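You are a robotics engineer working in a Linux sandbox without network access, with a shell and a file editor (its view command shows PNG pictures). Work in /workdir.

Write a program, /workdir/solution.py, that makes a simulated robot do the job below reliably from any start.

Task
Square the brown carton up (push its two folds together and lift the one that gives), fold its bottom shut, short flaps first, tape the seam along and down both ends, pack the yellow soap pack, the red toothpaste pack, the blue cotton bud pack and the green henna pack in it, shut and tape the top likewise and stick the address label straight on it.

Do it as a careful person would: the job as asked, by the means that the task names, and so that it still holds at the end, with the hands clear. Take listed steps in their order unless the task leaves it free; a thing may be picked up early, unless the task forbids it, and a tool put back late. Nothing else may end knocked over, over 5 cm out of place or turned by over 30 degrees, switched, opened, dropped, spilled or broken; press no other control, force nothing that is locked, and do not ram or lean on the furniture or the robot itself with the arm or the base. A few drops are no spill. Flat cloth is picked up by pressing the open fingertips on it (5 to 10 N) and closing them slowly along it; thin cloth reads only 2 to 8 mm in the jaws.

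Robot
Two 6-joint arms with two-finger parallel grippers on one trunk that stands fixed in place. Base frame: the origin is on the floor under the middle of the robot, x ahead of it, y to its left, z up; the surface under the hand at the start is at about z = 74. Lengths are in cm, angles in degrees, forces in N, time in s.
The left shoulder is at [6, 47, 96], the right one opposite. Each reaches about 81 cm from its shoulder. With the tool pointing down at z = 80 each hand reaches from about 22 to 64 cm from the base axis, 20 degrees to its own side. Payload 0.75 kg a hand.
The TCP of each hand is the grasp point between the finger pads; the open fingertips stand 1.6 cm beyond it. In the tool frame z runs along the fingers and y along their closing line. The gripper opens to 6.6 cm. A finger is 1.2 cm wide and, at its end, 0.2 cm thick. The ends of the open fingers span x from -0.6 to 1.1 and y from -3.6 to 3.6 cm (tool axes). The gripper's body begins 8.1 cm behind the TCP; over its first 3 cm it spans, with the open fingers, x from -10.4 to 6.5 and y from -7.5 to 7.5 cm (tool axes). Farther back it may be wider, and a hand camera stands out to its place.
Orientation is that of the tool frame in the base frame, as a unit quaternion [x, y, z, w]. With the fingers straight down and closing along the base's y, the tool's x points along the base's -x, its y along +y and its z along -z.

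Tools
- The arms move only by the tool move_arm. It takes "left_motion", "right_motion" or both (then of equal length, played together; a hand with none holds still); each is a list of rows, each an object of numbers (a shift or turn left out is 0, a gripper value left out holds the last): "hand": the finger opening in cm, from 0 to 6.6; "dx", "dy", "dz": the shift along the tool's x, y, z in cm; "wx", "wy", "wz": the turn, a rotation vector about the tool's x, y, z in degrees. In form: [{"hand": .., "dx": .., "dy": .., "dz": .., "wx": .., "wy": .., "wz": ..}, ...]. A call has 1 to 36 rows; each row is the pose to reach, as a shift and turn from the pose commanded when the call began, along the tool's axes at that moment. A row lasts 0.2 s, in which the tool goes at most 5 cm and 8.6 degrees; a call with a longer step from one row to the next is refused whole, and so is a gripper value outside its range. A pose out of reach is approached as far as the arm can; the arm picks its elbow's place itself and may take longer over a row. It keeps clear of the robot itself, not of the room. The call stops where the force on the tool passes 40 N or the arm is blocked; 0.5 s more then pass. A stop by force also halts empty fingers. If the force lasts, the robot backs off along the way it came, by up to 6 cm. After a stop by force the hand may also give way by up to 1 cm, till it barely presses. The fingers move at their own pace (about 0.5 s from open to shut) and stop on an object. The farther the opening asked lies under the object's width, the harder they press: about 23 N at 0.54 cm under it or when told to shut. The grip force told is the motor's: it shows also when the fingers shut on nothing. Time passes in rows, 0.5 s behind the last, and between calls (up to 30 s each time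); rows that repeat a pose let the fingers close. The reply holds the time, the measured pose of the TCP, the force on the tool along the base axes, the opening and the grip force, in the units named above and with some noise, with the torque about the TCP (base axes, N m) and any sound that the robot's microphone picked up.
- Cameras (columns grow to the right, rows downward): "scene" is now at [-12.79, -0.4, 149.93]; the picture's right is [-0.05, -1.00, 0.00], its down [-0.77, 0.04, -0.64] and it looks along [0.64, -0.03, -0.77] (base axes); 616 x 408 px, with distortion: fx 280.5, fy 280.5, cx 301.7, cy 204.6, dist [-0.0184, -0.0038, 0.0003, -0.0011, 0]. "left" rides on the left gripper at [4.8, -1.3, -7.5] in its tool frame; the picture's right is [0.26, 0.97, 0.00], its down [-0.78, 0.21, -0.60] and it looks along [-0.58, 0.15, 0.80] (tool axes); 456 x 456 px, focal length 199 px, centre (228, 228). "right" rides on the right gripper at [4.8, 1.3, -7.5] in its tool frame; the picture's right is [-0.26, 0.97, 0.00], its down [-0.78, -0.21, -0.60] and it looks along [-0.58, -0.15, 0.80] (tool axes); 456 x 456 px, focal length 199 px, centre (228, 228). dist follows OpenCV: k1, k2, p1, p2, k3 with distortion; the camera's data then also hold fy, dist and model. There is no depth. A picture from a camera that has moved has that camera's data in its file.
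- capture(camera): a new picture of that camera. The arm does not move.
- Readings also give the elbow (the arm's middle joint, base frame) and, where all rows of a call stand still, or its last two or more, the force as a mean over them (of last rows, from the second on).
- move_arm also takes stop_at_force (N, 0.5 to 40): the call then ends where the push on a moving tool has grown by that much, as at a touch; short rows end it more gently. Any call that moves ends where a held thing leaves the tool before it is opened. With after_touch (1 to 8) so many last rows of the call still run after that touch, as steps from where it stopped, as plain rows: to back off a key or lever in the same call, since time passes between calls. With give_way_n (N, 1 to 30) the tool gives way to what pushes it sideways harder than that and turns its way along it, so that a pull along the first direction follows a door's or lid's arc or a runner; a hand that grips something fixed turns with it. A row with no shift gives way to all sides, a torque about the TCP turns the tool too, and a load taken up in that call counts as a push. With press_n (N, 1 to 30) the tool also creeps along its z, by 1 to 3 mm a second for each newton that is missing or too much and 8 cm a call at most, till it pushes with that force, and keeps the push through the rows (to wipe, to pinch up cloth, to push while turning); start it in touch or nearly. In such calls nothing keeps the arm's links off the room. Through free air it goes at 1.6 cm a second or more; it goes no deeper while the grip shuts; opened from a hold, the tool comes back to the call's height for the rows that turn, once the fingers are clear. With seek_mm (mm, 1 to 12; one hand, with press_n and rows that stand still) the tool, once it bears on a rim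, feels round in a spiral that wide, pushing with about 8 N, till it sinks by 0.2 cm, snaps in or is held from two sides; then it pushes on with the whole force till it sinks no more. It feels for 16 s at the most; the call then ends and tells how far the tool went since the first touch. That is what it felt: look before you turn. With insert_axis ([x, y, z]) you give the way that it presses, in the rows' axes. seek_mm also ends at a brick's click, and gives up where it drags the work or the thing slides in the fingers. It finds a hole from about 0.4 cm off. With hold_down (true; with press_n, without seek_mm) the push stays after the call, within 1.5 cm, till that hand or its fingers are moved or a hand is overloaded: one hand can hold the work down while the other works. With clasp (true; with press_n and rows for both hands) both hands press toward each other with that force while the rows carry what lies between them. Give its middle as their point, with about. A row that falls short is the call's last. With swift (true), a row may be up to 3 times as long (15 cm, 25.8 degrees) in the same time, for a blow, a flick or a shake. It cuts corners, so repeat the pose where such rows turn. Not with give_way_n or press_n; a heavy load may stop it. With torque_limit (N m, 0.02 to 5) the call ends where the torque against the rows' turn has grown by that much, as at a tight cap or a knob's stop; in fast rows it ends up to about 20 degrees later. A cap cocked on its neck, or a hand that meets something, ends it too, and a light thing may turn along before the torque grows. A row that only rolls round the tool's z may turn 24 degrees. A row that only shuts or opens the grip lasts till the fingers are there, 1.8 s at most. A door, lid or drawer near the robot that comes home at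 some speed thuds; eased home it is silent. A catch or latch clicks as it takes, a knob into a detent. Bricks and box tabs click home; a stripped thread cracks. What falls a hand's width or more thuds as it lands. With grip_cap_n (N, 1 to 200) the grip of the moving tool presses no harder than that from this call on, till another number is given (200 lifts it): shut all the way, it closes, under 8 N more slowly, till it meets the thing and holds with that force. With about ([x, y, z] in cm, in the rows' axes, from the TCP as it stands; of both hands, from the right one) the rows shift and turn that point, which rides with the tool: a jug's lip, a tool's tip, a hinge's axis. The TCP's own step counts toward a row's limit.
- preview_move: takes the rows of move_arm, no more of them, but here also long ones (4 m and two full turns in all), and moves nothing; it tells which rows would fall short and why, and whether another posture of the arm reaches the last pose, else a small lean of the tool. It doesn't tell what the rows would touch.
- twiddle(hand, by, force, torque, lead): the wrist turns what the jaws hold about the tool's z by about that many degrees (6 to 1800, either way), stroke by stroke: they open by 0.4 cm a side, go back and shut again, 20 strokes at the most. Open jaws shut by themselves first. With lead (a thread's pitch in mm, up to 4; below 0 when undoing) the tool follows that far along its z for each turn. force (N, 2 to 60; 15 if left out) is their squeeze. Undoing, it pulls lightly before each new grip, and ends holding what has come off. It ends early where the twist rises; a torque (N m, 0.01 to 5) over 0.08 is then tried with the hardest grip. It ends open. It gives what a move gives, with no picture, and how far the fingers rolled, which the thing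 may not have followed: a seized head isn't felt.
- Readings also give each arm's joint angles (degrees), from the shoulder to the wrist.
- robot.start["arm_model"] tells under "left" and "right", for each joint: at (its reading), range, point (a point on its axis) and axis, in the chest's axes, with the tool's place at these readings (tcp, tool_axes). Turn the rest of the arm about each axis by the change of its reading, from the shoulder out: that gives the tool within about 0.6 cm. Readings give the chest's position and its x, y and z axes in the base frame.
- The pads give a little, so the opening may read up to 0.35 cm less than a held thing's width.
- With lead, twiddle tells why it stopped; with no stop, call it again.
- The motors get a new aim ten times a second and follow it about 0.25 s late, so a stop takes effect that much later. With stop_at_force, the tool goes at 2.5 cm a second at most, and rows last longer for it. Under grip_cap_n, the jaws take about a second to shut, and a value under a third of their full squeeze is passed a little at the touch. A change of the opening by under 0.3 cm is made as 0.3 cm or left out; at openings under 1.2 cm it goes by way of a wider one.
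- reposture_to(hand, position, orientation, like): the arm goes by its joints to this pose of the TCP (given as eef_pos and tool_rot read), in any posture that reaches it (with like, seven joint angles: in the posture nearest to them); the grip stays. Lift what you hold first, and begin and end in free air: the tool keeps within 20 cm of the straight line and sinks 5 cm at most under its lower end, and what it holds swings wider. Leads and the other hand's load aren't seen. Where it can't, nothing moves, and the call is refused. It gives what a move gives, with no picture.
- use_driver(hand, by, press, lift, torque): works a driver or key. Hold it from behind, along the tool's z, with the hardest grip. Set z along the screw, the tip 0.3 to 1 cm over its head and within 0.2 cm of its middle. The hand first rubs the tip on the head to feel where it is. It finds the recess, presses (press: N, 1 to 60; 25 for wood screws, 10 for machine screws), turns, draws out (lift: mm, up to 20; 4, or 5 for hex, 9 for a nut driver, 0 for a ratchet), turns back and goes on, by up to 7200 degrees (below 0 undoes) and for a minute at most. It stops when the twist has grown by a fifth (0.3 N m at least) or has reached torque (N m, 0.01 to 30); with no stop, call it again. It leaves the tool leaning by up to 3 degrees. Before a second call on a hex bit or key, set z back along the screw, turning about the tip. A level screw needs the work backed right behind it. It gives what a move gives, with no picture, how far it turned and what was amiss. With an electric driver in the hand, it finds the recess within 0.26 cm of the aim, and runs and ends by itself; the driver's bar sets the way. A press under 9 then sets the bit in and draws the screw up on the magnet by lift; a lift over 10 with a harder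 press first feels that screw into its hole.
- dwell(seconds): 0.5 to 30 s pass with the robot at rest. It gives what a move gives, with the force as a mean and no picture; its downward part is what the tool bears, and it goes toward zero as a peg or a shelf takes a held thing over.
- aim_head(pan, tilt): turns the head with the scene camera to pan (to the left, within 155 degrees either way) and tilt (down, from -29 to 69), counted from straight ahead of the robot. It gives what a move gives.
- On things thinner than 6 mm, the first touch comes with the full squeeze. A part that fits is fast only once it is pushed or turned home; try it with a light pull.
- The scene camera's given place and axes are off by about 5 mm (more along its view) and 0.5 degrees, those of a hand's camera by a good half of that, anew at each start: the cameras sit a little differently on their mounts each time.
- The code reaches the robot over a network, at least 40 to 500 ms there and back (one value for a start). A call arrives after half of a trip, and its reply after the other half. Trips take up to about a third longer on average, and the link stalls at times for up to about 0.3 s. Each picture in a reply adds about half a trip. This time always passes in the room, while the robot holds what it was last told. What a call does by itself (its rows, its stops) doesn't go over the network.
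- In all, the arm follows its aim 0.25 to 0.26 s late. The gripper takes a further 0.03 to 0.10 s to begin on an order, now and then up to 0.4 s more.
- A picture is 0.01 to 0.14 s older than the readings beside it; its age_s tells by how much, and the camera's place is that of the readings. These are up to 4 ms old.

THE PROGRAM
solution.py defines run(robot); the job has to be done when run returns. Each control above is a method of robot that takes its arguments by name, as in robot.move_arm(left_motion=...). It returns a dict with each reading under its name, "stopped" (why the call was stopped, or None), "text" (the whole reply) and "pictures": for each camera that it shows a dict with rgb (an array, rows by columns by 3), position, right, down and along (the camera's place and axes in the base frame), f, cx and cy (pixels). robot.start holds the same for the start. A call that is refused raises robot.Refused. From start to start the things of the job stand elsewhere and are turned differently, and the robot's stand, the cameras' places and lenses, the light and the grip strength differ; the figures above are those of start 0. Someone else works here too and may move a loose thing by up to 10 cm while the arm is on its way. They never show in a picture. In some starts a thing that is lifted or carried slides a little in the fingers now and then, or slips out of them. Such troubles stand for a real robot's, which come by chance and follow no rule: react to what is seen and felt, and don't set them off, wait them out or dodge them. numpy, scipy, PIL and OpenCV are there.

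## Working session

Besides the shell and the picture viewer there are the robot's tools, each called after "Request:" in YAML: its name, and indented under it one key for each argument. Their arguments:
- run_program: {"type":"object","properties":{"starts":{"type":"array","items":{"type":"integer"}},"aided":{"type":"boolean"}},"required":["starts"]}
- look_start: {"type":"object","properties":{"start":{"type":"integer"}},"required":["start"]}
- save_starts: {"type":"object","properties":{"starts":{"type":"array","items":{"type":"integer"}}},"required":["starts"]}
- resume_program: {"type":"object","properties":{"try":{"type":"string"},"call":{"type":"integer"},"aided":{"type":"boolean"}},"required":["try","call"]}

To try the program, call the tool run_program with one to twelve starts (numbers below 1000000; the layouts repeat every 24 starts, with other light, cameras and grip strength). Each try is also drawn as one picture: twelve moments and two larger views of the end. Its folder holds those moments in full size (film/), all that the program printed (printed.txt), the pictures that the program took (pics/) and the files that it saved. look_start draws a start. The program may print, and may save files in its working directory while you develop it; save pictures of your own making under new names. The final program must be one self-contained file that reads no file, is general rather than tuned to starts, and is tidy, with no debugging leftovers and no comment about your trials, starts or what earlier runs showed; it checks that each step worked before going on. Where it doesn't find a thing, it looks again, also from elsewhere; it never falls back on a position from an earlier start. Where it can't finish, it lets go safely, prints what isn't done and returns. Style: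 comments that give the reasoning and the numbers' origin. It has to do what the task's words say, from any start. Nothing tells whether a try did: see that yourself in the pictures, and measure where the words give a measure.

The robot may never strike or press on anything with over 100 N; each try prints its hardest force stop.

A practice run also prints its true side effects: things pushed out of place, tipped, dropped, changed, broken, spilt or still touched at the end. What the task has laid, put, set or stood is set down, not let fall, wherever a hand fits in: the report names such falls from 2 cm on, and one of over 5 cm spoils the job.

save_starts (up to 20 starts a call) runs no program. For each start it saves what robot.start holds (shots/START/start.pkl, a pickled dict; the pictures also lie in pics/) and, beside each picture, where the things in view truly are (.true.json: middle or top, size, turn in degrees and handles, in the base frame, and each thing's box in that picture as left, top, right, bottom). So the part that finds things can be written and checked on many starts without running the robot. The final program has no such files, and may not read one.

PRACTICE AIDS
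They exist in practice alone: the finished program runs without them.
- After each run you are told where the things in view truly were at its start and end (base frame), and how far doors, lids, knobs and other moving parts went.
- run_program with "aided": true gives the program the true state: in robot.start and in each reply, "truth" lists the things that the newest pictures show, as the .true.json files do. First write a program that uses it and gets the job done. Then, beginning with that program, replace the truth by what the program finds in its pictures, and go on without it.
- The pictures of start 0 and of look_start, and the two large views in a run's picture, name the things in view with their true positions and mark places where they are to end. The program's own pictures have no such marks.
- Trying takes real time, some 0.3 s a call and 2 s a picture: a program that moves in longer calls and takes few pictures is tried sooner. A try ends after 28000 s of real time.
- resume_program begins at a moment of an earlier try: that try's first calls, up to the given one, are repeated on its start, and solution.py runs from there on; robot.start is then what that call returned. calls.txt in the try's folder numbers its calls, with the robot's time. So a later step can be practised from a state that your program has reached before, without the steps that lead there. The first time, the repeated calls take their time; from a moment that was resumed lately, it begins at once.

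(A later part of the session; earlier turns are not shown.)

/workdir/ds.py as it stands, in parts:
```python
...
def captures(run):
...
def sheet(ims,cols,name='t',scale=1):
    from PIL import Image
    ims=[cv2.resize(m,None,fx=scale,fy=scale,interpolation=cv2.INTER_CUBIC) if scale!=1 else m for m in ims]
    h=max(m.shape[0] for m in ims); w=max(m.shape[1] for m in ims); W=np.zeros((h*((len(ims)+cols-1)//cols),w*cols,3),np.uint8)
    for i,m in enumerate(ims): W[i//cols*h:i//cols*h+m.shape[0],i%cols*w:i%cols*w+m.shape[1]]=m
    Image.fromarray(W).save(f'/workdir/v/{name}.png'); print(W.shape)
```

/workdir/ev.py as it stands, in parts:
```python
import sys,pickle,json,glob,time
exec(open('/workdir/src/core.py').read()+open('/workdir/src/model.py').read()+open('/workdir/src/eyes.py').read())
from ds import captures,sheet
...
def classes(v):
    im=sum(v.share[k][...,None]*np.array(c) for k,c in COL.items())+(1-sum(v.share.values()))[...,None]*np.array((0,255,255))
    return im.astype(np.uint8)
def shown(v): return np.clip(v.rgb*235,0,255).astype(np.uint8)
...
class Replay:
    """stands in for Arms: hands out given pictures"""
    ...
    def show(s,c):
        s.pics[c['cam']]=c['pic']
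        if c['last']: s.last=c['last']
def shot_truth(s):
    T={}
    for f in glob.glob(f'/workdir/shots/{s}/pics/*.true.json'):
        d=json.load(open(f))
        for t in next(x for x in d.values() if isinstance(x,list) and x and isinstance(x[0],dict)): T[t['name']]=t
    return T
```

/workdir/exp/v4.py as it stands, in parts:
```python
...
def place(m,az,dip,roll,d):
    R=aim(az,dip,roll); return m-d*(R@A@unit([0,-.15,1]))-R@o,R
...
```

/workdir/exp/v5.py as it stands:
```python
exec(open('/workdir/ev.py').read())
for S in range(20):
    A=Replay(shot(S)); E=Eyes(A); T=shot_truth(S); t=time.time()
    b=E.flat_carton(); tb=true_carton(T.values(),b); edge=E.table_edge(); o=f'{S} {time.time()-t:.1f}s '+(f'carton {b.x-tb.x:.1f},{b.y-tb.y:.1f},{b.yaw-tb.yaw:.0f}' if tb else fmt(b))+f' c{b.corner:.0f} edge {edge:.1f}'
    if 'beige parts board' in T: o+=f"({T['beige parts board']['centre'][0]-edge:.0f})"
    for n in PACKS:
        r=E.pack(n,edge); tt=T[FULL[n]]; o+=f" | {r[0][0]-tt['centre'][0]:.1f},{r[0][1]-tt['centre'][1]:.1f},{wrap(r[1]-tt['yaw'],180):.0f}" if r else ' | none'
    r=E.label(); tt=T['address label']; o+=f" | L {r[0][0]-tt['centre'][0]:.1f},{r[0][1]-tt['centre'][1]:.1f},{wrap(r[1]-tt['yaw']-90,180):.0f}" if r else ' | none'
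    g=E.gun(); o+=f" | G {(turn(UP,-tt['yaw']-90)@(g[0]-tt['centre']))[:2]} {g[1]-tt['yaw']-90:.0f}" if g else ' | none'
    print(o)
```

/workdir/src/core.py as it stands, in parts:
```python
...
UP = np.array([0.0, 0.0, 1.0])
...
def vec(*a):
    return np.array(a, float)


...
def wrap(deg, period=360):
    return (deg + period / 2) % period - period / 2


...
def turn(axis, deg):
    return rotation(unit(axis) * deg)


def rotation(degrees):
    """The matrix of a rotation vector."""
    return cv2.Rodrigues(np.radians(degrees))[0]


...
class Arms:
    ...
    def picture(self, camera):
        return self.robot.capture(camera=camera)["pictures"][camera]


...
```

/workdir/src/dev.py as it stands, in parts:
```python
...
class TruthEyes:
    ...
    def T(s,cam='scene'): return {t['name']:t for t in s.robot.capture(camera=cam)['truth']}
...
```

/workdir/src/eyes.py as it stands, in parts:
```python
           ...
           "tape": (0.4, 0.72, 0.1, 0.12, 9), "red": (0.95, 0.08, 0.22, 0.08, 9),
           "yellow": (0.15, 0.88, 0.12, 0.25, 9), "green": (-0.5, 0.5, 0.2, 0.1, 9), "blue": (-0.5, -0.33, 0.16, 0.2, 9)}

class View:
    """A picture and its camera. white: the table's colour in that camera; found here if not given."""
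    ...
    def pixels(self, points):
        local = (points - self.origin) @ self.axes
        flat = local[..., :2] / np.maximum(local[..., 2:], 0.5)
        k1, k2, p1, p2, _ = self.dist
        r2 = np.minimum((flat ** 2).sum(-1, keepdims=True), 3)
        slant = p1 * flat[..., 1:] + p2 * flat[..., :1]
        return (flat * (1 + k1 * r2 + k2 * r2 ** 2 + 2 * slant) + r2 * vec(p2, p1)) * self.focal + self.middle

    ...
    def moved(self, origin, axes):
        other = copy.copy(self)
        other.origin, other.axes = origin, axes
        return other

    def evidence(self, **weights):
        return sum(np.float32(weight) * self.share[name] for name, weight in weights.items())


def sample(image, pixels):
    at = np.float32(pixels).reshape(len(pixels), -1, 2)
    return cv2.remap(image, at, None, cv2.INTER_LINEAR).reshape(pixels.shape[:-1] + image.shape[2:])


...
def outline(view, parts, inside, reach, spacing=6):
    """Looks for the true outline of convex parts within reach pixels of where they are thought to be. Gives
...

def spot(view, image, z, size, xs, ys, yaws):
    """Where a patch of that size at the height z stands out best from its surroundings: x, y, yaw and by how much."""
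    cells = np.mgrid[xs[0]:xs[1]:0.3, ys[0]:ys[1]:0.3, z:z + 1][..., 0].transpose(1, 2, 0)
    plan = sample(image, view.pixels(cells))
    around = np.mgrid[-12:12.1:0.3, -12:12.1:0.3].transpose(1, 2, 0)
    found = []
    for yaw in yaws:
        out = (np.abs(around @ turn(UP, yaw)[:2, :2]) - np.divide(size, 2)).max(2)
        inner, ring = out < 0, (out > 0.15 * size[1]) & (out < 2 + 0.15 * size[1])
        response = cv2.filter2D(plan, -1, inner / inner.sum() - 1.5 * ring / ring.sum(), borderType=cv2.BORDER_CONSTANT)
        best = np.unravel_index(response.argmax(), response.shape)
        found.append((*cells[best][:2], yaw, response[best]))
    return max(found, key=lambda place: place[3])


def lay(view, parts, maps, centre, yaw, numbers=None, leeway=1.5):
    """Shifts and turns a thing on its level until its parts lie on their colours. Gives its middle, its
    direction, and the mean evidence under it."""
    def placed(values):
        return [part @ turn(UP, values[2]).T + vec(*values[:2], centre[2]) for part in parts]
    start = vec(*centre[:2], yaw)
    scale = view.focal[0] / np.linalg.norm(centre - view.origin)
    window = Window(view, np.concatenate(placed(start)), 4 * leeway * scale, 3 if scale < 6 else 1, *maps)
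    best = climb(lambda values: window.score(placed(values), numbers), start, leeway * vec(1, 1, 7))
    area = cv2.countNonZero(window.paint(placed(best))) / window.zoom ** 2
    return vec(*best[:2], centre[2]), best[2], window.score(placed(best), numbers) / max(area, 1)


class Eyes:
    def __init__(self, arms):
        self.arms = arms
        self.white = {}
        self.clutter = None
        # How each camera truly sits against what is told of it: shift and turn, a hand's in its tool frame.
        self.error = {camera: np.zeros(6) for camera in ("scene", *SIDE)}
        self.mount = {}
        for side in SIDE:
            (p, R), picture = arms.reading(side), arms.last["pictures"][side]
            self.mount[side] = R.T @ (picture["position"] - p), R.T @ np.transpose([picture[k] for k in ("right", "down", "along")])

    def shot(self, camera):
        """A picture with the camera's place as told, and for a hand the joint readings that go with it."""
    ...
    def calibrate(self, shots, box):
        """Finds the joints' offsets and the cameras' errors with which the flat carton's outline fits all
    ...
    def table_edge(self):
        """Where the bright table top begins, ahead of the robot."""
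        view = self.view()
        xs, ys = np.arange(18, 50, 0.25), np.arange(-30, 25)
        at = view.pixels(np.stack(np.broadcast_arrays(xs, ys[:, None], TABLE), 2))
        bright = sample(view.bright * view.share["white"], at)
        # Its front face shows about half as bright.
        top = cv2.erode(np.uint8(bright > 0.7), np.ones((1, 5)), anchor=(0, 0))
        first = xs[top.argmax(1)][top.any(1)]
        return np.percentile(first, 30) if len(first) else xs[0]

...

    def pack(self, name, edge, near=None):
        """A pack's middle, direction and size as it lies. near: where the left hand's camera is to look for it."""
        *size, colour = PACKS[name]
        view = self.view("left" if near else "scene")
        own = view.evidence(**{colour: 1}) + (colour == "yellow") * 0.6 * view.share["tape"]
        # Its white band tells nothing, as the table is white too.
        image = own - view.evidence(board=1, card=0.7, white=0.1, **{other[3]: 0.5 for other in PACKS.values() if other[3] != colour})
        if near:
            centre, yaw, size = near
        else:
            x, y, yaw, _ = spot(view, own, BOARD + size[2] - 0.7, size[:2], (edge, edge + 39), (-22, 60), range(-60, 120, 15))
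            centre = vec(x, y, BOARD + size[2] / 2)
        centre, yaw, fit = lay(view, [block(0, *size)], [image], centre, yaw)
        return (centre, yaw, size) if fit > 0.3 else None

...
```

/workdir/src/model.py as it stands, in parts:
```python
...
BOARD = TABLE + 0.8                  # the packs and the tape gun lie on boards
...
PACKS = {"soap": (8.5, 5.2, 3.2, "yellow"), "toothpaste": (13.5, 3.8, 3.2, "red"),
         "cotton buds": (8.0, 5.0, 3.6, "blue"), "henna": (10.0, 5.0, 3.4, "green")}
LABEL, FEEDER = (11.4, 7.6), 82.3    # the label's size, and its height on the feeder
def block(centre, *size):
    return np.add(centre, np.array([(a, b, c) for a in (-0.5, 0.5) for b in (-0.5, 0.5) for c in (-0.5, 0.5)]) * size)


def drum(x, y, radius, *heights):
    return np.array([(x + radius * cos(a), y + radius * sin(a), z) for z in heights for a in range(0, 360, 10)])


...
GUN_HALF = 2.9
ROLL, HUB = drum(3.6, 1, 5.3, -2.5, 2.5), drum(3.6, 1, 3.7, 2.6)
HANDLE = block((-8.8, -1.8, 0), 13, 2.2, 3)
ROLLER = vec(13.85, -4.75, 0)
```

View /workdir/v/t.png

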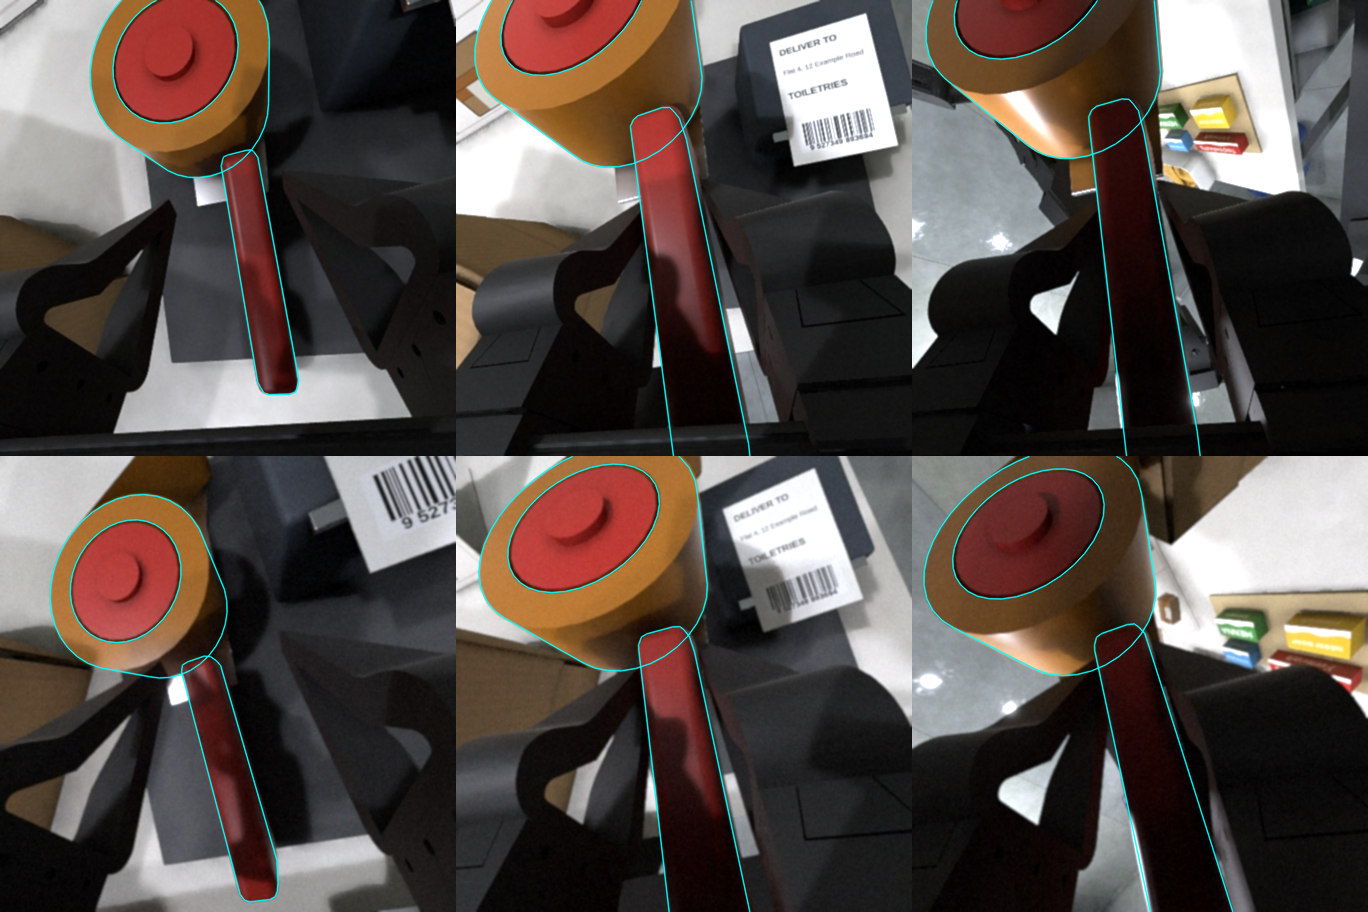

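```bash
cd /workdir
python3 - <<'E'
import re
s=open('src/model.py').read()
a=s.index('ROLL, HUB ='); b=s.index('ROLLER =')
s=s[:a]+'''ROLL, HUB = drum(3.52, 0.98, 5.27, -2.4, 2.4), drum(3.52, 0.98, 3.7, 2.4)
HANDLE = np.vstack([block((-8.6, -1.56, 0), *size) for size in ((13.4, 1.5, 1.9), (12.7, 2.2, 1.9), (12.7, 1.5, 2.6))])
'''+s[b:]
open('src/model.py','w').write(s)
s=open('src/eyes.py').read()
a=s.index('def spot('); b=s.index('def lay(')
s=s[:a]+'''def patches(view, image, z, edge, least, most):
    """The middles of a map's patches over the table, if they lie at the height z, and have an area within these limits."""
    cells = np.mgrid[edge - 2:edge + 48:0.3, -75:75:0.3, z:z + 1][..., 0].transpose(1, 2, 0)
    outlines = cv2.findContours(np.uint8(sample(image, view.pixels(cells)) > 0.5), cv2.RETR_LIST, cv2.CHAIN_APPROX_NONE)[0]
    return [cells[points[:, 0, 1], points[:, 0, 0]].mean(0) for points in outlines if least < 0.09 * cv2.contourArea(points) < most]


'''+s[b:]
a=s.index('class Eyes:')
s=s[:a]+'''def snap(view, parts, maps, origin, axes, spread, reaches):
    """Shifts and turns a thing until its parts' outlines fit the picture. spread: how far it may well be
    off, in cm and degrees along its own axes. Gives its origin and axes, and how many outline points fit."""
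    def pose(x):
        return origin + axes @ x[:3], axes @ rotation(x[3:])

    def seen_from(x):
        p, R = pose(x)
        return view.moved((view.origin - p) @ R, R.T @ view.axes)

    def misses(x):
        return ((seen_from(x).pixels(points) - seen) * normals).sum(1)

    x = np.zeros(6)
    for reach in reaches:
        points, seen, normals = map(np.concatenate, zip(*(outline(seen_from(x), [part], image, reach) for part, image in zip(parts, maps))))
        noise = max(1, reach / 4)
        x = least_squares(lambda x: np.r_[np.arcsinh(2 * misses(x) / noise) / 2, x / spread], x, x_scale=spread, max_nfev=8).x
    return *pose(x), np.sum(np.abs(misses(x)) < 1)


'''+s[a:]
a=s.index('    def pack(self')
s=s[:a]+'''    def pack(self, name, near=None):
        """A pack's middle, direction and size as it lies. near: where the left hand's camera is to look for it."""
        *size, colour = PACKS[name]
        view = self.view("left" if near else "scene")
        own = view.evidence(**{colour: 1}) + (colour == "yellow") * 0.6 * view.share["tape"]
        # Its white band tells nothing, as the table is white too.
        image = own - view.evidence(board=1, card=0.7, white=0.1, **{other[3]: 0.5 for other in PACKS.values() if other[3] != colour})
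        if near:
            guesses = [near]
        else:
            top = size[0] * size[1]
            whole = cv2.morphologyEx(own, cv2.MORPH_CLOSE, np.ones((4, 4)))
            guesses = [(middle - 0.8 * UP, yaw, size) for middle in patches(view, whole, BOARD + size[2] / 2 + 0.8, self.edge, 0.6 * top, 2.8 * top)
                       for yaw in (0, 60, 120) if middle[1] > -25]
        fits = [(*lay(view, [block(0, *size)], [image], centre, yaw), size) for centre, yaw, size in guesses]
        centre, yaw, fit, size = max(fits, key=lambda fit: fit[2], default=(0, 0, 0, 0))
        return (centre, yaw if near else wrap(yaw - 30, 180) + 30, size) if fit > 0.3 else None

    def gun(self, near=None):
        """The lying tape gun's middle and direction. near: where the right hand's camera is to look for it."""
        view = self.view("right" if near else "scene")
        plain = view.evidence(white=1, dark=0.5, card=0.5, board=0.5)
        maps = view.evidence(tape=1, yellow=1) - plain - view.share["red"], view.share["red"] - plain - view.share["tape"]
        guesses = [near] if near else [(hub - 2.4 * UP - turn(UP, yaw) @ ROLL.mean(0), yaw) for yaw in range(-90, 91, 45)
                                       for hub in patches(view, view.share["red"], BOARD + GUN_HALF + 2.4, self.edge, 15, 60) if hub[1] < 5]
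        centre, yaw, fit = max((lay(view, [ROLL, HUB, HANDLE], maps, *guess, [1, 2, 2]) for guess in guesses),
                               key=lambda fit: fit[2], default=(0, 0, 0))
        return (centre, yaw) if fit > 0.5 else None

    def held_gun(self, roller, axes):
        """The roller's place and the gun's axes in the right hand's frame, from about these; None if it is gone."""
        camera, view, _ = self.shot("right")
        origin, mount = self.mount[camera]
        view = view.moved(origin + self.error[camera][:3], rotation(self.error[camera][3:]) @ mount)
        red, roll = view.share["red"], view.evidence(tape=1, yellow=1, card=1)
        maps = view.evidence(tape=1, yellow=1, red=1, card=0.5, white=-1), red - roll, red - roll - view.evidence(white=1, dark=1)
        origin, axes, count = snap(view, (ROLL, HUB, HANDLE), maps, roller - axes @ ROLLER, axes,
                                   vec(1, 1, 1, 8, 5, 5), (45, 30, 20, 10, 5, 3))
        self.count = count
        return (origin + axes @ ROLLER, axes) if count > 70 else None

    def label(self, near=None):
        """The label's middle and direction on its feeder. near: where the right hand's camera is to look for it."""
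        view = self.view("right" if near else "scene")
        paper = np.clip((view.bright - 0.35) / 0.25, 0, 1) * view.share["white"]
        # The dark feeder shows as a thin rim round the label, which parts it from the table at some brightness.
        guesses = [near] if near else [(middle, 0) for least in (0.5, 0.6, 0.7, 0.8)
                                       for middle in patches(view, view.bright - least + 0.5, FEEDER, self.edge, 45, 110) if middle[1] < -20]
        centre, yaw, fit = max((lay(view, [block(0, *LABEL, 0)], [2 * paper - 1], *guess, leeway=0.7) for guess in guesses),
                               key=lambda fit: fit[2], default=(0, 0, 0))
        return (centre, yaw) if fit > 0.3 else None
'''
s=s.replace('''        self.clutter = None
        # How''','''        self.clutter = self.edge = None
        # How''')
s=s.replace('''        return np.percentile(first, 30) if len(first) else xs[0]''','''        self.edge = np.percentile(first, 30) if len(first) else xs[0]
        return self.edge''')
open('src/eyes.py','w').write(s)
s=open('exp/v5.py').read().replace('E.pack(n,edge)','E.pack(n)')
s+='''
for r in ('66_1','66_11','66_16','64_4','63'):
    S=int(r.split('_')[1]) if '_' in r else 2; A=Replay(shot(S)); E=Eyes(A); T=shot_truth(S); A.show(captures(r)[0]); E.table_edge()
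    r=E.label(); tt=T['address label']; print(f" | L {r[0][0]-tt['centre'][0]:.1f},{r[0][1]-tt['centre'][1]:.1f},{wrap(r[1]-tt['yaw']-90,180):.0f}" if r else ' | none')
'''
open('exp/v5.py','w').write(s)
E
python3 exp/v5.py
```

```text
0 2.0s carton -0.5,-0.7,-1 c3 edge 21.8(17) | none | -0.7,-0.2,1 | -0.4,0.3,11 | -0.6,-0.2,3 | L -0.5,-1.0,2 | G [-3.8 12.7] 1
1 2.1s carton 0.1,-0.6,-1 c2 edge 29.8(22) | 26.8,28.1,0 | 0.3,-0.4,1 | 0.4,0.3,14 | 0.3,-0.4,3 | L 26.8,-3.0,5 | G [-2.9 13.1] 1
2 2.3s carton -0.3,0.1,-0 c2 edge 24.5(19) | none | -0.4,0.4,2 | -0.2,0.7,8 | -0.4,0.5,4 | L -1.0,0.4,0 | G [-4.2 14. ] 0
3 2.0s carton -0.5,0.1,-1 c2 edge 29.2(22) | -0.3,0.6,2 | -0.2,0.7,1 | none | -0.3,0.5,2 | L -0.2,-0.0,1 | G [-3.6 13.7] 2
4 2.0s carton 1.0,0.5,-0 c2 edge 30.5(20) | 1.2,1.2,8 | 1.5,1.5,5 | 2.1,1.7,12 | 1.7,1.3,4 | L -25.3,25.0,-0 | G [-2.7 13.8] 0
5 2.0s carton 0.2,-0.5,-2 c2 edge 29.0(22) | 26.5,27.0,58 | 0.5,-0.1,5 | 0.5,-0.1,13 | 0.4,-0.5,2 | L 20.5,-1.8,-1 | G [-3.9 13.4] 0
6 2.1s carton 0.0,0.7,-1 c2 edge 25.0(19) | 0.2,1.2,0 | 0.5,1.4,1 | 0.9,1.8,9 | 0.5,1.2,2 | none | G [-3.4 14.3] 0
7 2.0s carton -0.8,-0.2,-0 c2 edge 24.2(20) | -0.7,0.1,4 | -0.7,-0.0,2 | -0.7,0.7,15 | -0.7,0.1,2 | L -0.3,-0.3,1 | G [-3.8 13.6] 1
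8 2.1s carton 0.9,1.0,1 c3 edge 25.8(18) | 0.9,1.2,3 | 1.0,1.2,1 | 1.4,1.5,4 | 1.0,1.2,1 | none | G [-2.6 14.7] 1
9 2.0s carton -0.5,0.4,-1 c2 edge 29.2(20) | -0.3,0.9,5 | -0.1,0.9,1 | 0.2,1.6,14 | -0.1,0.8,1 | L -22.6,-2.7,3 | G [-3.7 13.8] 1
10 2.0s carton 0.3,-0.3,1 c2 edge 29.8(19) | 27.9,26.5,72 | -0.0,-0.4,1 | 0.1,0.4,14 | 0.1,-0.2,3 | L -21.7,-5.0,0 | G [-3.  13.4] 1
11 2.2s carton 0.5,0.2,-0 c2 edge 22.5(18) | -0.1,0.4,2 | 0.1,0.6,1 | 0.3,1.3,13 | 0.2,0.5,2 | L 0.0,0.2,-0 | G [-3.2 13.9] 0
12 2.2s carton 0.6,0.3,0 c4 edge 25.5(18) | 0.6,0.5,2 | 0.9,0.7,1 | 1.2,0.9,6 | 1.0,0.7,2 | none | G [-2.6 13.8] 1
13 2.1s carton 0.6,0.0,-1 c2 edge 23.0(15) | none | 0.6,0.2,1 | 0.8,0.8,11 | 0.7,0.4,4 | L 20.7,-1.0,-5 | G [-2.8 13.5] 1
14 2.0s carton 0.5,-0.2,1 c2 edge 30.0(20) | -0.1,-0.4,6 | -0.0,-0.1,8 | 0.1,0.3,14 | -0.0,-0.1,6 | L 21.1,-17.3,-14 | G [-2.8 13.6] 1
15 1.9s carton -0.6,-0.4,0 c2 edge 24.5(19) | -0.5,-0.0,6 | -0.4,-0.1,1 | -0.4,0.5,13 | -0.5,0.1,4 | L 0.3,-0.8,-1 | G [-3.2 13.1] 2
16 2.0s carton 0.3,0.3,-0 c2 edge 35.0(11) | 26.7,17.7,88 | 0.3,0.5,-2 | 0.4,0.8,-2 | 0.5,0.7,0 | none | none
17 2.2s carton -0.3,-0.0,0 c2 edge 22.2(17) | -0.3,0.2,-1 | -0.1,0.4,1 | 0.1,1.0,11 | -0.1,0.3,1 | L -18.6,-4.6,1 | G [-3.2 13.4] 1
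18 2.0s carton 0.0,0.1,0 c2 edge 30.0(21) | -0.1,0.2,3 | -0.2,0.2,2 | -0.0,0.9,13 | -0.1,0.5,3 | L 22.2,-3.0,-4 | G [-2.5 13.7] 1
19 2.0s carton -0.2,0.1,0 c2 edge 29.2 | -0.2,0.4,2 | -0.2,0.5,1 | 0.0,1.1,12 | -0.1,0.5,3 | L 0.2,-0.4,1 | G [-3.2 13.4] 1
 | L 0.3,-0.7,-0
 | L -0.0,0.3,-1
 | L -16.6,-5.9,-1
 | L 0.7,-0.0,-0
 | L -1.0,0.4,0
```

```bash
cd /workdir; cat > exp/v7.py <<'E'
exec(open('/workdir/ev.py').read())
ims=[]
def crop(v,pt,r=38,z=4):
    c=v.pixels(pt).astype(int); sl=(slice(c[1]-r,c[1]+r),slice(c[0]-r,c[0]+r))
    return [cv2.resize(m[sl],None,fx=z,fy=z,interpolation=cv2.INTER_NEAREST) for m in (shown(v),classes(v))]
for S in (0,1,3,16):
    v=View(shot(S)['pictures']['scene']); T=shot_truth(S); ims+=crop(v,vec(*T['beige parts board']['centre']),48,3)
for S in (16,9):
    v=View(captures('66_16')[0]['pic'] if S==16 else shot(S)['pictures']['scene']); T=shot_truth(S); ims+=crop(v,vec(*T['address label']['centre']),48,3)
sheet(ims,4)
E
python3 exp/v7.py
```

```text
(864, 1152, 3)
```

View /workdir/v/t.png

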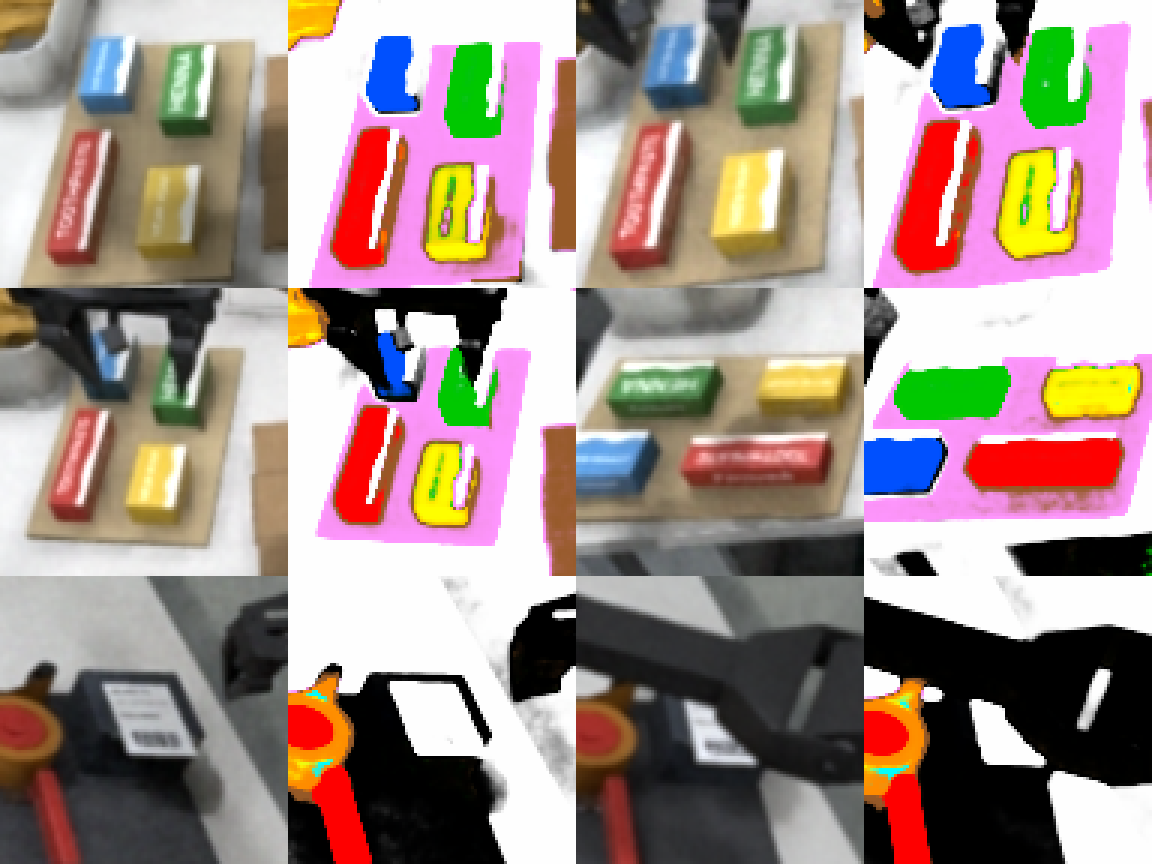

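```bash
cd /workdir; python3 - <<'E'
s=open('src/eyes.py').read()
s=s.replace('''           "yellow": (0.15, 0.88, 0.12, 0.25, 9), "green"''','''           "yellow": (0.15, 0.88, 0.12, 0.25, 9), "cream": (0.1, 0.52, 0.07, 0.3, 9),
           "green"''')
s=s.replace('''        own = view.evidence(**{colour: 1}) + (colour == "yellow") * 0.6 * view.share["tape"]
''','''        own = view.evidence(yellow=1, cream=1, tape=0.6 if near else 0) if colour == "yellow" else view.share[colour]
''')
a=s.index('        # The dark feeder shows'); b=s.index('        return (centre, yaw) if fit > 0.3')
s=s[:a]+'''        # The label is a bright gap in its dark feeder.
        gaps = cv2.morphologyEx(1 - paper, cv2.MORPH_BLACKHAT, cv2.getStructuringElement(cv2.MORPH_ELLIPSE, (45, 45)))
        guesses = [near] if near else [(middle, 0) for middle in patches(view, gaps, FEEDER, self.edge, 35, 160) if middle[1] < -20]
        parts, maps = [block(0, *np.add(LABEL, 1.4), 0), block(0, *LABEL, 0)], [2 - 4 * paper, 2 * paper - 1]
        centre, yaw, fit = max((lay(view, parts, maps, *guess, [1, 2], leeway=0.7) for guess in guesses),
                               key=lambda fit: fit[2], default=(0, 0, 0))
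        self.fit = fit
'''+s[b:]
open('src/eyes.py','w').write(s)
s=open('exp/v5.py').read().replace("else ' | none')\n","else ' | none',E.fit)\n").replace("g=E.gun();","o+=f' {E.fit:.2f}'; g=E.gun();")
open('exp/v5.py','w').write(s)
E
python3 exp/v5.py
```

```text
0 2.4s carton -0.5,-0.6,-0 c4 edge 21.8(17) | -0.7,-0.4,2 | -0.6,-0.2,1 | -0.4,0.3,11 | -0.5,-0.2,1 | L -12.1,-18.3,1 0.36 | G [-3.8 12.7] 2
1 2.1s carton 0.1,-0.6,-1 c2 edge 29.8(22) | 0.2,-0.4,1 | 0.3,-0.4,1 | 0.4,0.3,14 | 0.4,-0.3,3 | L 23.2,-3.6,8 0.58 | G [-2.9 13.1] 1
2 2.2s carton -0.3,0.1,-0 c2 edge 24.5(19) | -0.7,0.2,1 | -0.4,0.4,2 | -0.2,0.7,8 | -0.4,0.4,4 | L -11.2,-18.8,1 0.34 | G [-4.2 13.9] 0
3 2.8s carton -0.5,0.1,-1 c2 edge 29.2(22) | -0.3,0.6,2 | -0.2,0.7,1 | none | -0.2,0.6,3 | L -13.8,-14.2,6 0.32 | G [-3.6 13.8] 2
4 2.0s carton 1.0,0.5,-0 c2 edge 30.5(20) | 1.2,1.1,3 | 1.6,1.3,3 | 2.1,1.7,12 | 1.7,1.3,4 | L 7.4,19.2,-18 0.65 | G [-2.7 13.8] 0
5 2.1s carton 0.2,-0.5,-2 c2 edge 29.0(22) | 0.5,-0.4,1 | 0.5,-0.1,5 | 0.5,-0.1,13 | 0.4,-0.5,2 | L 18.8,-1.1,1 0.40 | G [-3.9 13.4] 0
6 2.1s carton 0.0,0.7,-1 c2 edge 25.0(19) | 0.1,1.2,-1 | 0.4,1.4,1 | 0.9,1.8,9 | 0.5,1.2,2 | L 13.3,6.0,2 0.54 | G [-3.4 14.3] 0
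7 2.1s carton -0.8,-0.2,-0 c2 edge 24.2(20) | -0.7,0.0,1 | -0.7,-0.0,2 | -0.7,0.7,15 | -0.7,0.1,3 | none 0.25 | G [-3.7 13.6] 1
8 2.0s carton 1.0,1.0,1 c2 edge 25.8(18) | 0.9,1.3,-1 | 1.0,1.2,1 | 1.4,1.5,4 | 1.1,1.3,1 | L -4.3,-23.1,-16 0.38 | G [-2.6 14.7] 1
9 2.0s carton -0.5,0.4,-1 c2 edge 29.2(20) | -0.4,0.7,1 | -0.1,0.9,1 | 0.2,1.6,14 | 0.0,0.8,1 | L -19.6,-3.3,10 0.59 | G [-3.8 13.8] 1
10 1.9s carton 0.3,-0.3,1 c2 edge 29.8(19) | -0.1,-0.4,1 | -0.0,-0.4,1 | 0.1,0.4,14 | 0.0,-0.2,3 | L 20.8,-1.0,1 0.42 | G [-3.  13.4] 1
11 1.9s carton 0.4,0.3,-0 c2 edge 22.5(18) | -0.1,0.4,-0 | 0.1,0.6,1 | 0.3,1.3,13 | 0.2,0.6,2 | none 0.00 | G [-3.3 13.9] 1
12 2.1s carton 0.6,0.3,0 c4 edge 25.5(18) | 0.6,0.5,-0 | 0.9,0.7,1 | 1.2,0.9,6 | 1.0,0.7,2 | none 0.00 | G [-2.6 13.8] 1
13 2.0s carton 0.6,0.0,-1 c2 edge 23.0(15) | 0.5,0.1,1 | 0.6,0.1,1 | 0.8,0.8,11 | 0.8,0.4,5 | L 19.6,0.1,-10 0.50 | G [-2.8 13.5] 1
14 2.1s carton 0.5,-0.2,1 c2 edge 30.0(20) | -0.2,-0.4,4 | -0.0,-0.0,8 | 0.1,0.3,14 | -0.0,-0.1,6 | none 0.00 | G [-2.8 13.6] 1
15 1.8s carton -0.6,-0.4,0 c2 edge 24.5(19) | -0.5,-0.2,0 | -0.4,-0.1,1 | -0.4,0.5,13 | -0.5,0.1,4 | L -6.1,-19.7,-2 0.40 | G [-3.2 13.1] 1
16 2.0s carton 0.3,0.3,-0 c2 edge 35.0(11) | 0.2,0.5,-2 | 0.3,0.5,-2 | 0.4,0.8,-2 | 0.5,0.7,-1 | L 14.5,-6.5,2 0.58 | none
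17 2.1s carton -0.3,-0.0,0 c3 edge 22.2(17) | -0.3,0.3,-2 | -0.1,0.4,1 | 0.1,1.0,11 | -0.1,0.3,1 | L 14.1,3.8,1 0.55 | G [-3.2 13.5] 1
18 2.0s carton 0.0,0.1,0 c2 edge 30.0(21) | -0.1,0.2,1 | -0.2,0.2,2 | -0.0,0.9,13 | -0.0,0.4,3 | L 20.2,-1.9,1 0.40 | G [-2.5 13.7] 1
19 1.9s carton -0.2,0.0,0 c2 edge 29.2 | -0.4,0.4,1 | -0.2,0.5,1 | 0.0,1.1,12 | -0.0,0.5,2 | none 0.00 | G [-3.2 13.4] 1
 | L 0.3,-0.6,-1 1.0612473772549473
 | none 0.20868225420589873
 | L -16.5,26.7,-5 0.6247083942721547
 | L 19.3,-17.2,-41 0.5269084565328821
 | L -21.7,27.5,1 0.5743561602100469
```

```bash
cd /workdir; python3 - <<'E'
s=open('src/eyes.py').read()
a=s.index('        # The label is a bright gap'); b=s.index('        return (centre, yaw) if fit > 0.3')
s=s[:a]+'''        # Unlike the white table, the label has its feeder's dark rim all round it.
        sizes, maps = (np.add(LABEL, 1.4), LABEL), [2 - 4 * paper, 2 * paper - 1]
        if not near:
            cells = plan(self.edge, FEEDER)[:, :200]
            around = np.mgrid[-9:9.1:0.3, -9:9.1:0.3].transpose(1, 2, 0)
            found = []
            for yaw in range(-35, 36, 7):
                outer, inner = ((np.abs(around @ turn(UP, yaw)[:2, :2]) < np.divide(size, 2)).all(2) for size in sizes)
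                match = sum(cv2.filter2D(sample(image, view.pixels(cells)), -1, np.float32(part))
                            for image, part in zip(maps, (outer & ~inner, inner)))
                found.append((match.max(), cells.reshape(-1, 3)[match.argmax()], yaw))
            near = max(found, key=lambda place: place[0])[1:]
        centre, yaw, fit = lay(view, [block(0, *size, 0) for size in sizes], maps, *near, [1, 2], leeway=0.7)
        self.fit = fit
'''+s[b:].replace('fit > 0.3 else None\n','fit > 0.6 else None\n')
s=s.replace('''def patches(view, image, z, edge, least, most):''','''def plan(edge, z):
    """A grid over the table at the height z, 0.3 cm fine."""
    return np.mgrid[edge - 2:edge + 48:0.3, -75:75:0.3, z:z + 1][..., 0].transpose(1, 2, 0)


def patches(view, image, z, edge, least, most):''').replace('''    cells = np.mgrid[edge - 2:edge + 48:0.3, -75:75:0.3, z:z + 1][..., 0].transpose(1, 2, 0)
    outlines''','''    cells = plan(edge, z)
    outlines''')
open('src/eyes.py','w').write(s)
E
python3 exp/v5.py | cut -d'|' -f1,6- 
```

```text
0 2.1s carton -0.5,-0.6,-0 c4 edge 21.8(17) | L -0.5,-0.9,2 0.91 | G [-3.8 12.7] 2
1 2.3s carton 0.1,-0.6,-1 c2 edge 29.8(22) | L -18.9,-4.0,-1 0.74 | G [-2.9 13.1] 1
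2 2.1s carton -0.3,0.1,-0 c2 edge 24.5(19) | L -0.9,0.4,-1 0.94 | G [-4.2 13.9] 0
3 1.9s carton -0.5,0.1,-1 c2 edge 29.2(22) | L -0.2,0.0,-0 0.94 | G [-3.6 13.8] 2
4 2.0s carton 1.0,0.5,-0 c2 edge 30.5(20) | L 6.8,18.2,-47 0.83 | G [-2.7 13.8] 0
5 2.0s carton 0.2,-0.5,-2 c2 edge 29.0(22) | L -5.1,26.8,2 0.76 | G [-3.9 13.4] 0
6 2.0s carton 0.0,0.7,-1 c2 edge 25.0(19) | L -0.3,0.8,-1 0.94 | G [-3.4 14.3] 0
7 2.0s carton -0.8,-0.2,-0 c2 edge 24.2(20) | L -0.2,-0.2,0 0.87 | G [-3.7 13.6] 1
8 1.9s carton 1.0,1.0,1 c2 edge 25.8(18) | L 0.7,1.2,0 0.98 | G [-2.6 14.7] 1
9 2.1s carton -0.5,0.4,-1 c2 edge 29.2(20) | L -0.3,26.2,-3 0.72 | G [-3.8 13.8] 1
10 1.9s carton 0.3,-0.3,1 c2 edge 29.8(19) | L -16.7,-5.1,1 0.74 | G [-3.  13.4] 1
11 2.0s carton 0.4,0.3,-0 c2 edge 22.5(18) | L 0.0,0.2,-0 0.94 | G [-3.3 13.9] 1
12 2.1s carton 0.6,0.3,0 c4 edge 25.5(18) | L 0.6,0.1,-1 0.93 | G [-2.6 13.8] 1
13 2.0s carton 0.6,0.0,-1 c2 edge 23.0(15) | L -25.0,-4.0,-22 0.65 | G [-2.8 13.5] 1
14 2.1s carton 0.5,-0.2,1 c2 edge 30.0(20) | L -8.4,26.7,-1 0.79 | G [-2.8 13.6] 1
15 2.1s carton -0.6,-0.4,0 c2 edge 24.5(19) | L 0.3,-0.7,-0 0.90 | G [-3.2 13.1] 1
16 2.0s carton 0.3,0.3,-0 c2 edge 35.0(11) | L -22.9,27.4,-3 0.80 | none
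17 2.2s carton -0.3,-0.0,0 c3 edge 22.2(17) | L 0.0,-0.3,0 0.93 | G [-3.2 13.5] 1
18 2.0s carton 0.0,0.1,0 c2 edge 30.0(21) | L -16.2,-6.1,0 0.69 | G [-2.5 13.7] 1
19 1.9s carton -0.2,0.0,0 c2 edge 29.2 | L 0.1,-0.4,-1 0.87 | G [-3.2 13.4] 1
 
 
 
 
 
```

```bash
cd /workdir; python3 exp/v5.py | tail -5; grep -n "label" exp/e27.py | head -30; ls runs | tail -30; cat lg.py
```

```text
 | L 0.3,-0.7,-0 1.0645284203362302
 | L -0.0,0.3,-1 0.993328583854855
 | L 0.7,-0.3,-0 0.8923531389021323
 | L 0.5,0.0,-2 0.8341911968854365
 | L -1.0,0.5,-0 1.0174762305628704
5:        t=TT(A).get('address label')
044_start2
045_start2
046_start2
047_start2
048_start2
049_start2
050_start2
051_start16
051_start2
052_start2
053_start2
054_start2
055_start2
056_start2
057_start2
058_start2
059_start2
060_start2
061_start2
062_start2
063_start2
064_start1
064_start11
064_start16
064_start4
065_start1
065_start4
066_start1
066_start11
066_start16
#!/usr/bin/env python3
"""lg.py RUN from to : list calls"""
import sys,pickle,glob,os,numpy as np
from scipy.spatial.transform import Rotation as Rot
np.set_printoptions(precision=1,suppress=True,linewidth=220)
def load(r):
    r,_,st=str(r).partition('_'); d=glob.glob(f'/workdir/runs/{int(r):03d}_start'+(st or '*'))[0]; L=pickle.load(open(d+'/log.pkl','rb')); base=int(open(d+'/base.txt').read()) if os.path.exists(d+'/base.txt') else 0
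    src=open(d+'/solution.py').read().split('\n'); off=next(i for i,l in enumerate(src) if '- the job' in l)-2
    return d,L,base,off
def ang(r): return ' '.join(f"{''.join(w[0] for w in t['name'].split()[2:])}{t['now']:.0f}" for t in sorted(r.get('truth',[]),key=lambda t:t['name']) if 'now' in t and (abs(t['now'])>3) and t['name'].split()[2:] not in (['back','wall'],['right','wall']))
if __name__=='__main__':
    d,L,base,off=load(sys.argv[1]); a,b=int(sys.argv[2]),int(sys.argv[3]); sides=sys.argv[4] if len(sys.argv)>4 else ''
    for k,e in enumerate(L):
        n=base+k+1
        if not a<=n<=b: continue
        nm,l=next(((n_,l) for n_,l in e['stack'] if n_ not in('g','play','go','travel','repost','park','settle','T','picture','shot')),('?',0))
        o=f"{n} {nm[:8]}:{l-off} "+(e['args']['camera'] if e['call']=='capture' else '' if e['call']=='move_arm' else e['call'][:6])
        if e.get('stopped'): o+=' STOP '+e['stopped'][15:60]
        if e.get('heard'): o+=' '+str(e['heard'])[:12]
        nxt=L[k+1]['cmd0'] if k+1<len(L) else None
        for s in('left','right'):
            if s+'_eef_pos' in e and (s+'_motion' in e['args'] or s[0] in sides):
                p=np.array(e[s+'_eef_pos']); R=Rot.from_quat(e[s+'_tool_rot']).as_matrix(); o+=f" {s[0]}{p+R@[.25,0,1.6]}"+(f"e{p-nxt[s][0]}" if nxt else '')+f"o{e[s+'_opening']:.1f}"
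        T={t['name']:t for t in e.get('truth',[])}; c=T.get('brown carton')
        if c: o+=f" C{c['centre']}y{c['yaw']:.0f}t{c.get('tilt')}"
        if 'a' in sides: o+=' '+ang(e)
        for key in sys.argv[5:]:
            for nme,t in T.items():
                if key in nme: o+=f" {key}{t['centre']}y{t.get('yaw')}t{t.get('tilt')}"
        print(o)
```

```bash
cd /workdir; cat exp/x1.py; cat runs/065_start1/printed.txt | tail -30
```

```text
def theta(job):
    T={t['name']:t for t in job.arms.last['truth']}
    for n in ('left wall','right wall','back wall'):
        t=T.get('brown carton '+n)
        if t: return 180-t['now'] if n[0]=='b' else t['now']
    return -1
def trial(self,lg,ld,rg,rd):
    box=self.box; u=box.u
    left_fold = vec(box.x, box.y, TABLE) - LENGTH / 2 * u
    right_fold = left_fold + (LENGTH + WIDTH) * u
    L=lambda d: aim(box.yaw,d,-90); Rr=lambda d: aim(box.yaw+180,d,90)
    lh=(0.2+lg/2)*cos(ld); rh=(0.2+rg/2)*cos(rd)
    def outside(height,gap=1.2,dip=76):
        return dict(left=self.touch("left", left_fold - gap * u + height * UP, L(dip), grip=lg),
                    right=self.touch("right", right_fold + (1.2+rg/2) * u + (height+rh) * UP, Rr(rd), grip=rg))
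    self.travel(**outside(5)); self.eyes.T()
    self.go(step=0.7, **outside(0.5))
    self.go(step=0.7, left=[outside(0.5, 0.4, 70)["left"], outside(0.3, 0.4, ld)["left"]])
    stop, fold = left_fold - (0.2+lg/2) * u+lh*UP, right_fold + (0.2+rg/2) * u+rh*UP
    o=f'L{lg},{ld} R{rg},{rd}:'
    self.go(step=0.6,left=self.touch("left",stop,L(ld),3*u-5*UP),right=self.touch("right",fold,Rr(rd),-3*u-3*UP))
    o+=f" z{self.where('left')[2]-lh:.2f},{self.where('right')[2]-rh:.2f}"
    fold[2]=self.where('right')[2]
    for f in (6,8,10,12,14,16):
        self.go(step=0.6,left=self.touch("left",stop,L(ld),f*u-5*UP),right=self.touch("right",fold,Rr(rd),-f*u))
        self.go(step=0.4,hold=2,right=self.touch("right",fold+1.0*UP,Rr(rd),-f*u+3*UP))
        th=theta(self); o+=f" {f}:{th:.0f}({self.where('right')[2]-fold[2]:.1f})"
        if th>4: break
        self.go(step=0.6,right=self.touch("right",fold,Rr(rd),-f*u-2*UP))
    self.go(step=1,left=self.off("left", -1 * u + 1 * UP,-2 * u + 8 * UP),right=self.off("right",1.5*u,2*u+8*UP))
    print(o,f'rest {theta(self):.1f}')
    self.park(); self.look()
def exp(self):
    global QUIET; QUIET=True
    for v in VARS:
        try:
            if not self.box.near(self.flat_place,1.2,4) or self.box.corner>2.5: self.slide_flat()
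            trial(self,*v)
        except Trouble as t: print(v,t); self.withdraw(); self.look()
Job.square_up=exp
VARS=[(0,61,0,76),(0.35,61,0,76),(0.7,61,0,76),(0.35,61,1.5,64),(0.35,61,0,70),(0,61,1.5,64),(0,54,0,76),(0.35,61,0,82),(0,61,0,76)]
#0 finding the carton @0 t=0
   lyi 45.1,6.3 y-80 c2 f0/0/0/0 
#1 squaring the carton up @19 t=30
L0,61 R0,76: z74.26,73.96 6:2(0.8) 8:3(0.7) 10:3(0.7) 12:2(0.6) 14:2(0.7) 16:4(0.6) rest 2.0
   lyi 42.5,15.9 y-85 c2 f0/0/0/0 t8
(0.35, 61, 0, 76) stopped in row 8 (left hand): the force on the tool passed its limit at 40 N (the readings are from after the stop); the commanded pose is now the measured one
   lyi 42.6,15.5 y-84 c2 f0/0/0/0 t8
(0.7, 61, 0, 76) stopped in row 8 (left hand): the force on the tool passed its limit at 40 N (the readings are from after the stop); the commanded pose is now the measured one
   lyi 42.7,15.1 y-85 c2 f0/0/0/0 t8
(0.35, 61, 1.5, 64) stopped in row 8 (left hand): the force on the tool passed its limit at 40 N (the readings are from after the stop); the commanded pose is now the measured one
   lyi 42.7,14.5 y-85 c2 f0/0/0/0 t7
(0.35, 61, 0, 70) stopped in row 8 (left hand): the force on the tool passed its limit at 49 N (the readings are from after the stop); the commanded pose is now the measured one
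   lyi 42.7,14.2 y-84 c2 f0/0/0/0 t7
(0, 61, 1.5, 64) stopped in row 8 (left hand): the force on the tool passed its limit at 52 N (the readings are from after the stop); the commanded pose is now the measured one
   lyi 42.7,13.8 y-85 c2 f0/0/0/0 t7
(0, 54, 0, 76) stopped in row 8 (left hand): the force on the tool passed its limit at 40 N (the readings are from after the stop); the commanded pose is now the measured one
   lyi 42.6,13.4 y-84 c2 f0/0/0/0 t7
(0.35, 61, 0, 82) stopped in row 9 (left hand): the force on the tool passed its limit at 40 N (the readings are from after the stop); the commanded pose is now the measured one
   lyi 42.5,12.2 y-83 c2 f0/0/0/0 t7
(0, 61, 0, 76) stopped in row 4 (left hand): the force on the tool passed its limit at 40 N (the readings are from after the stop); the commanded pose is now the measured one
```

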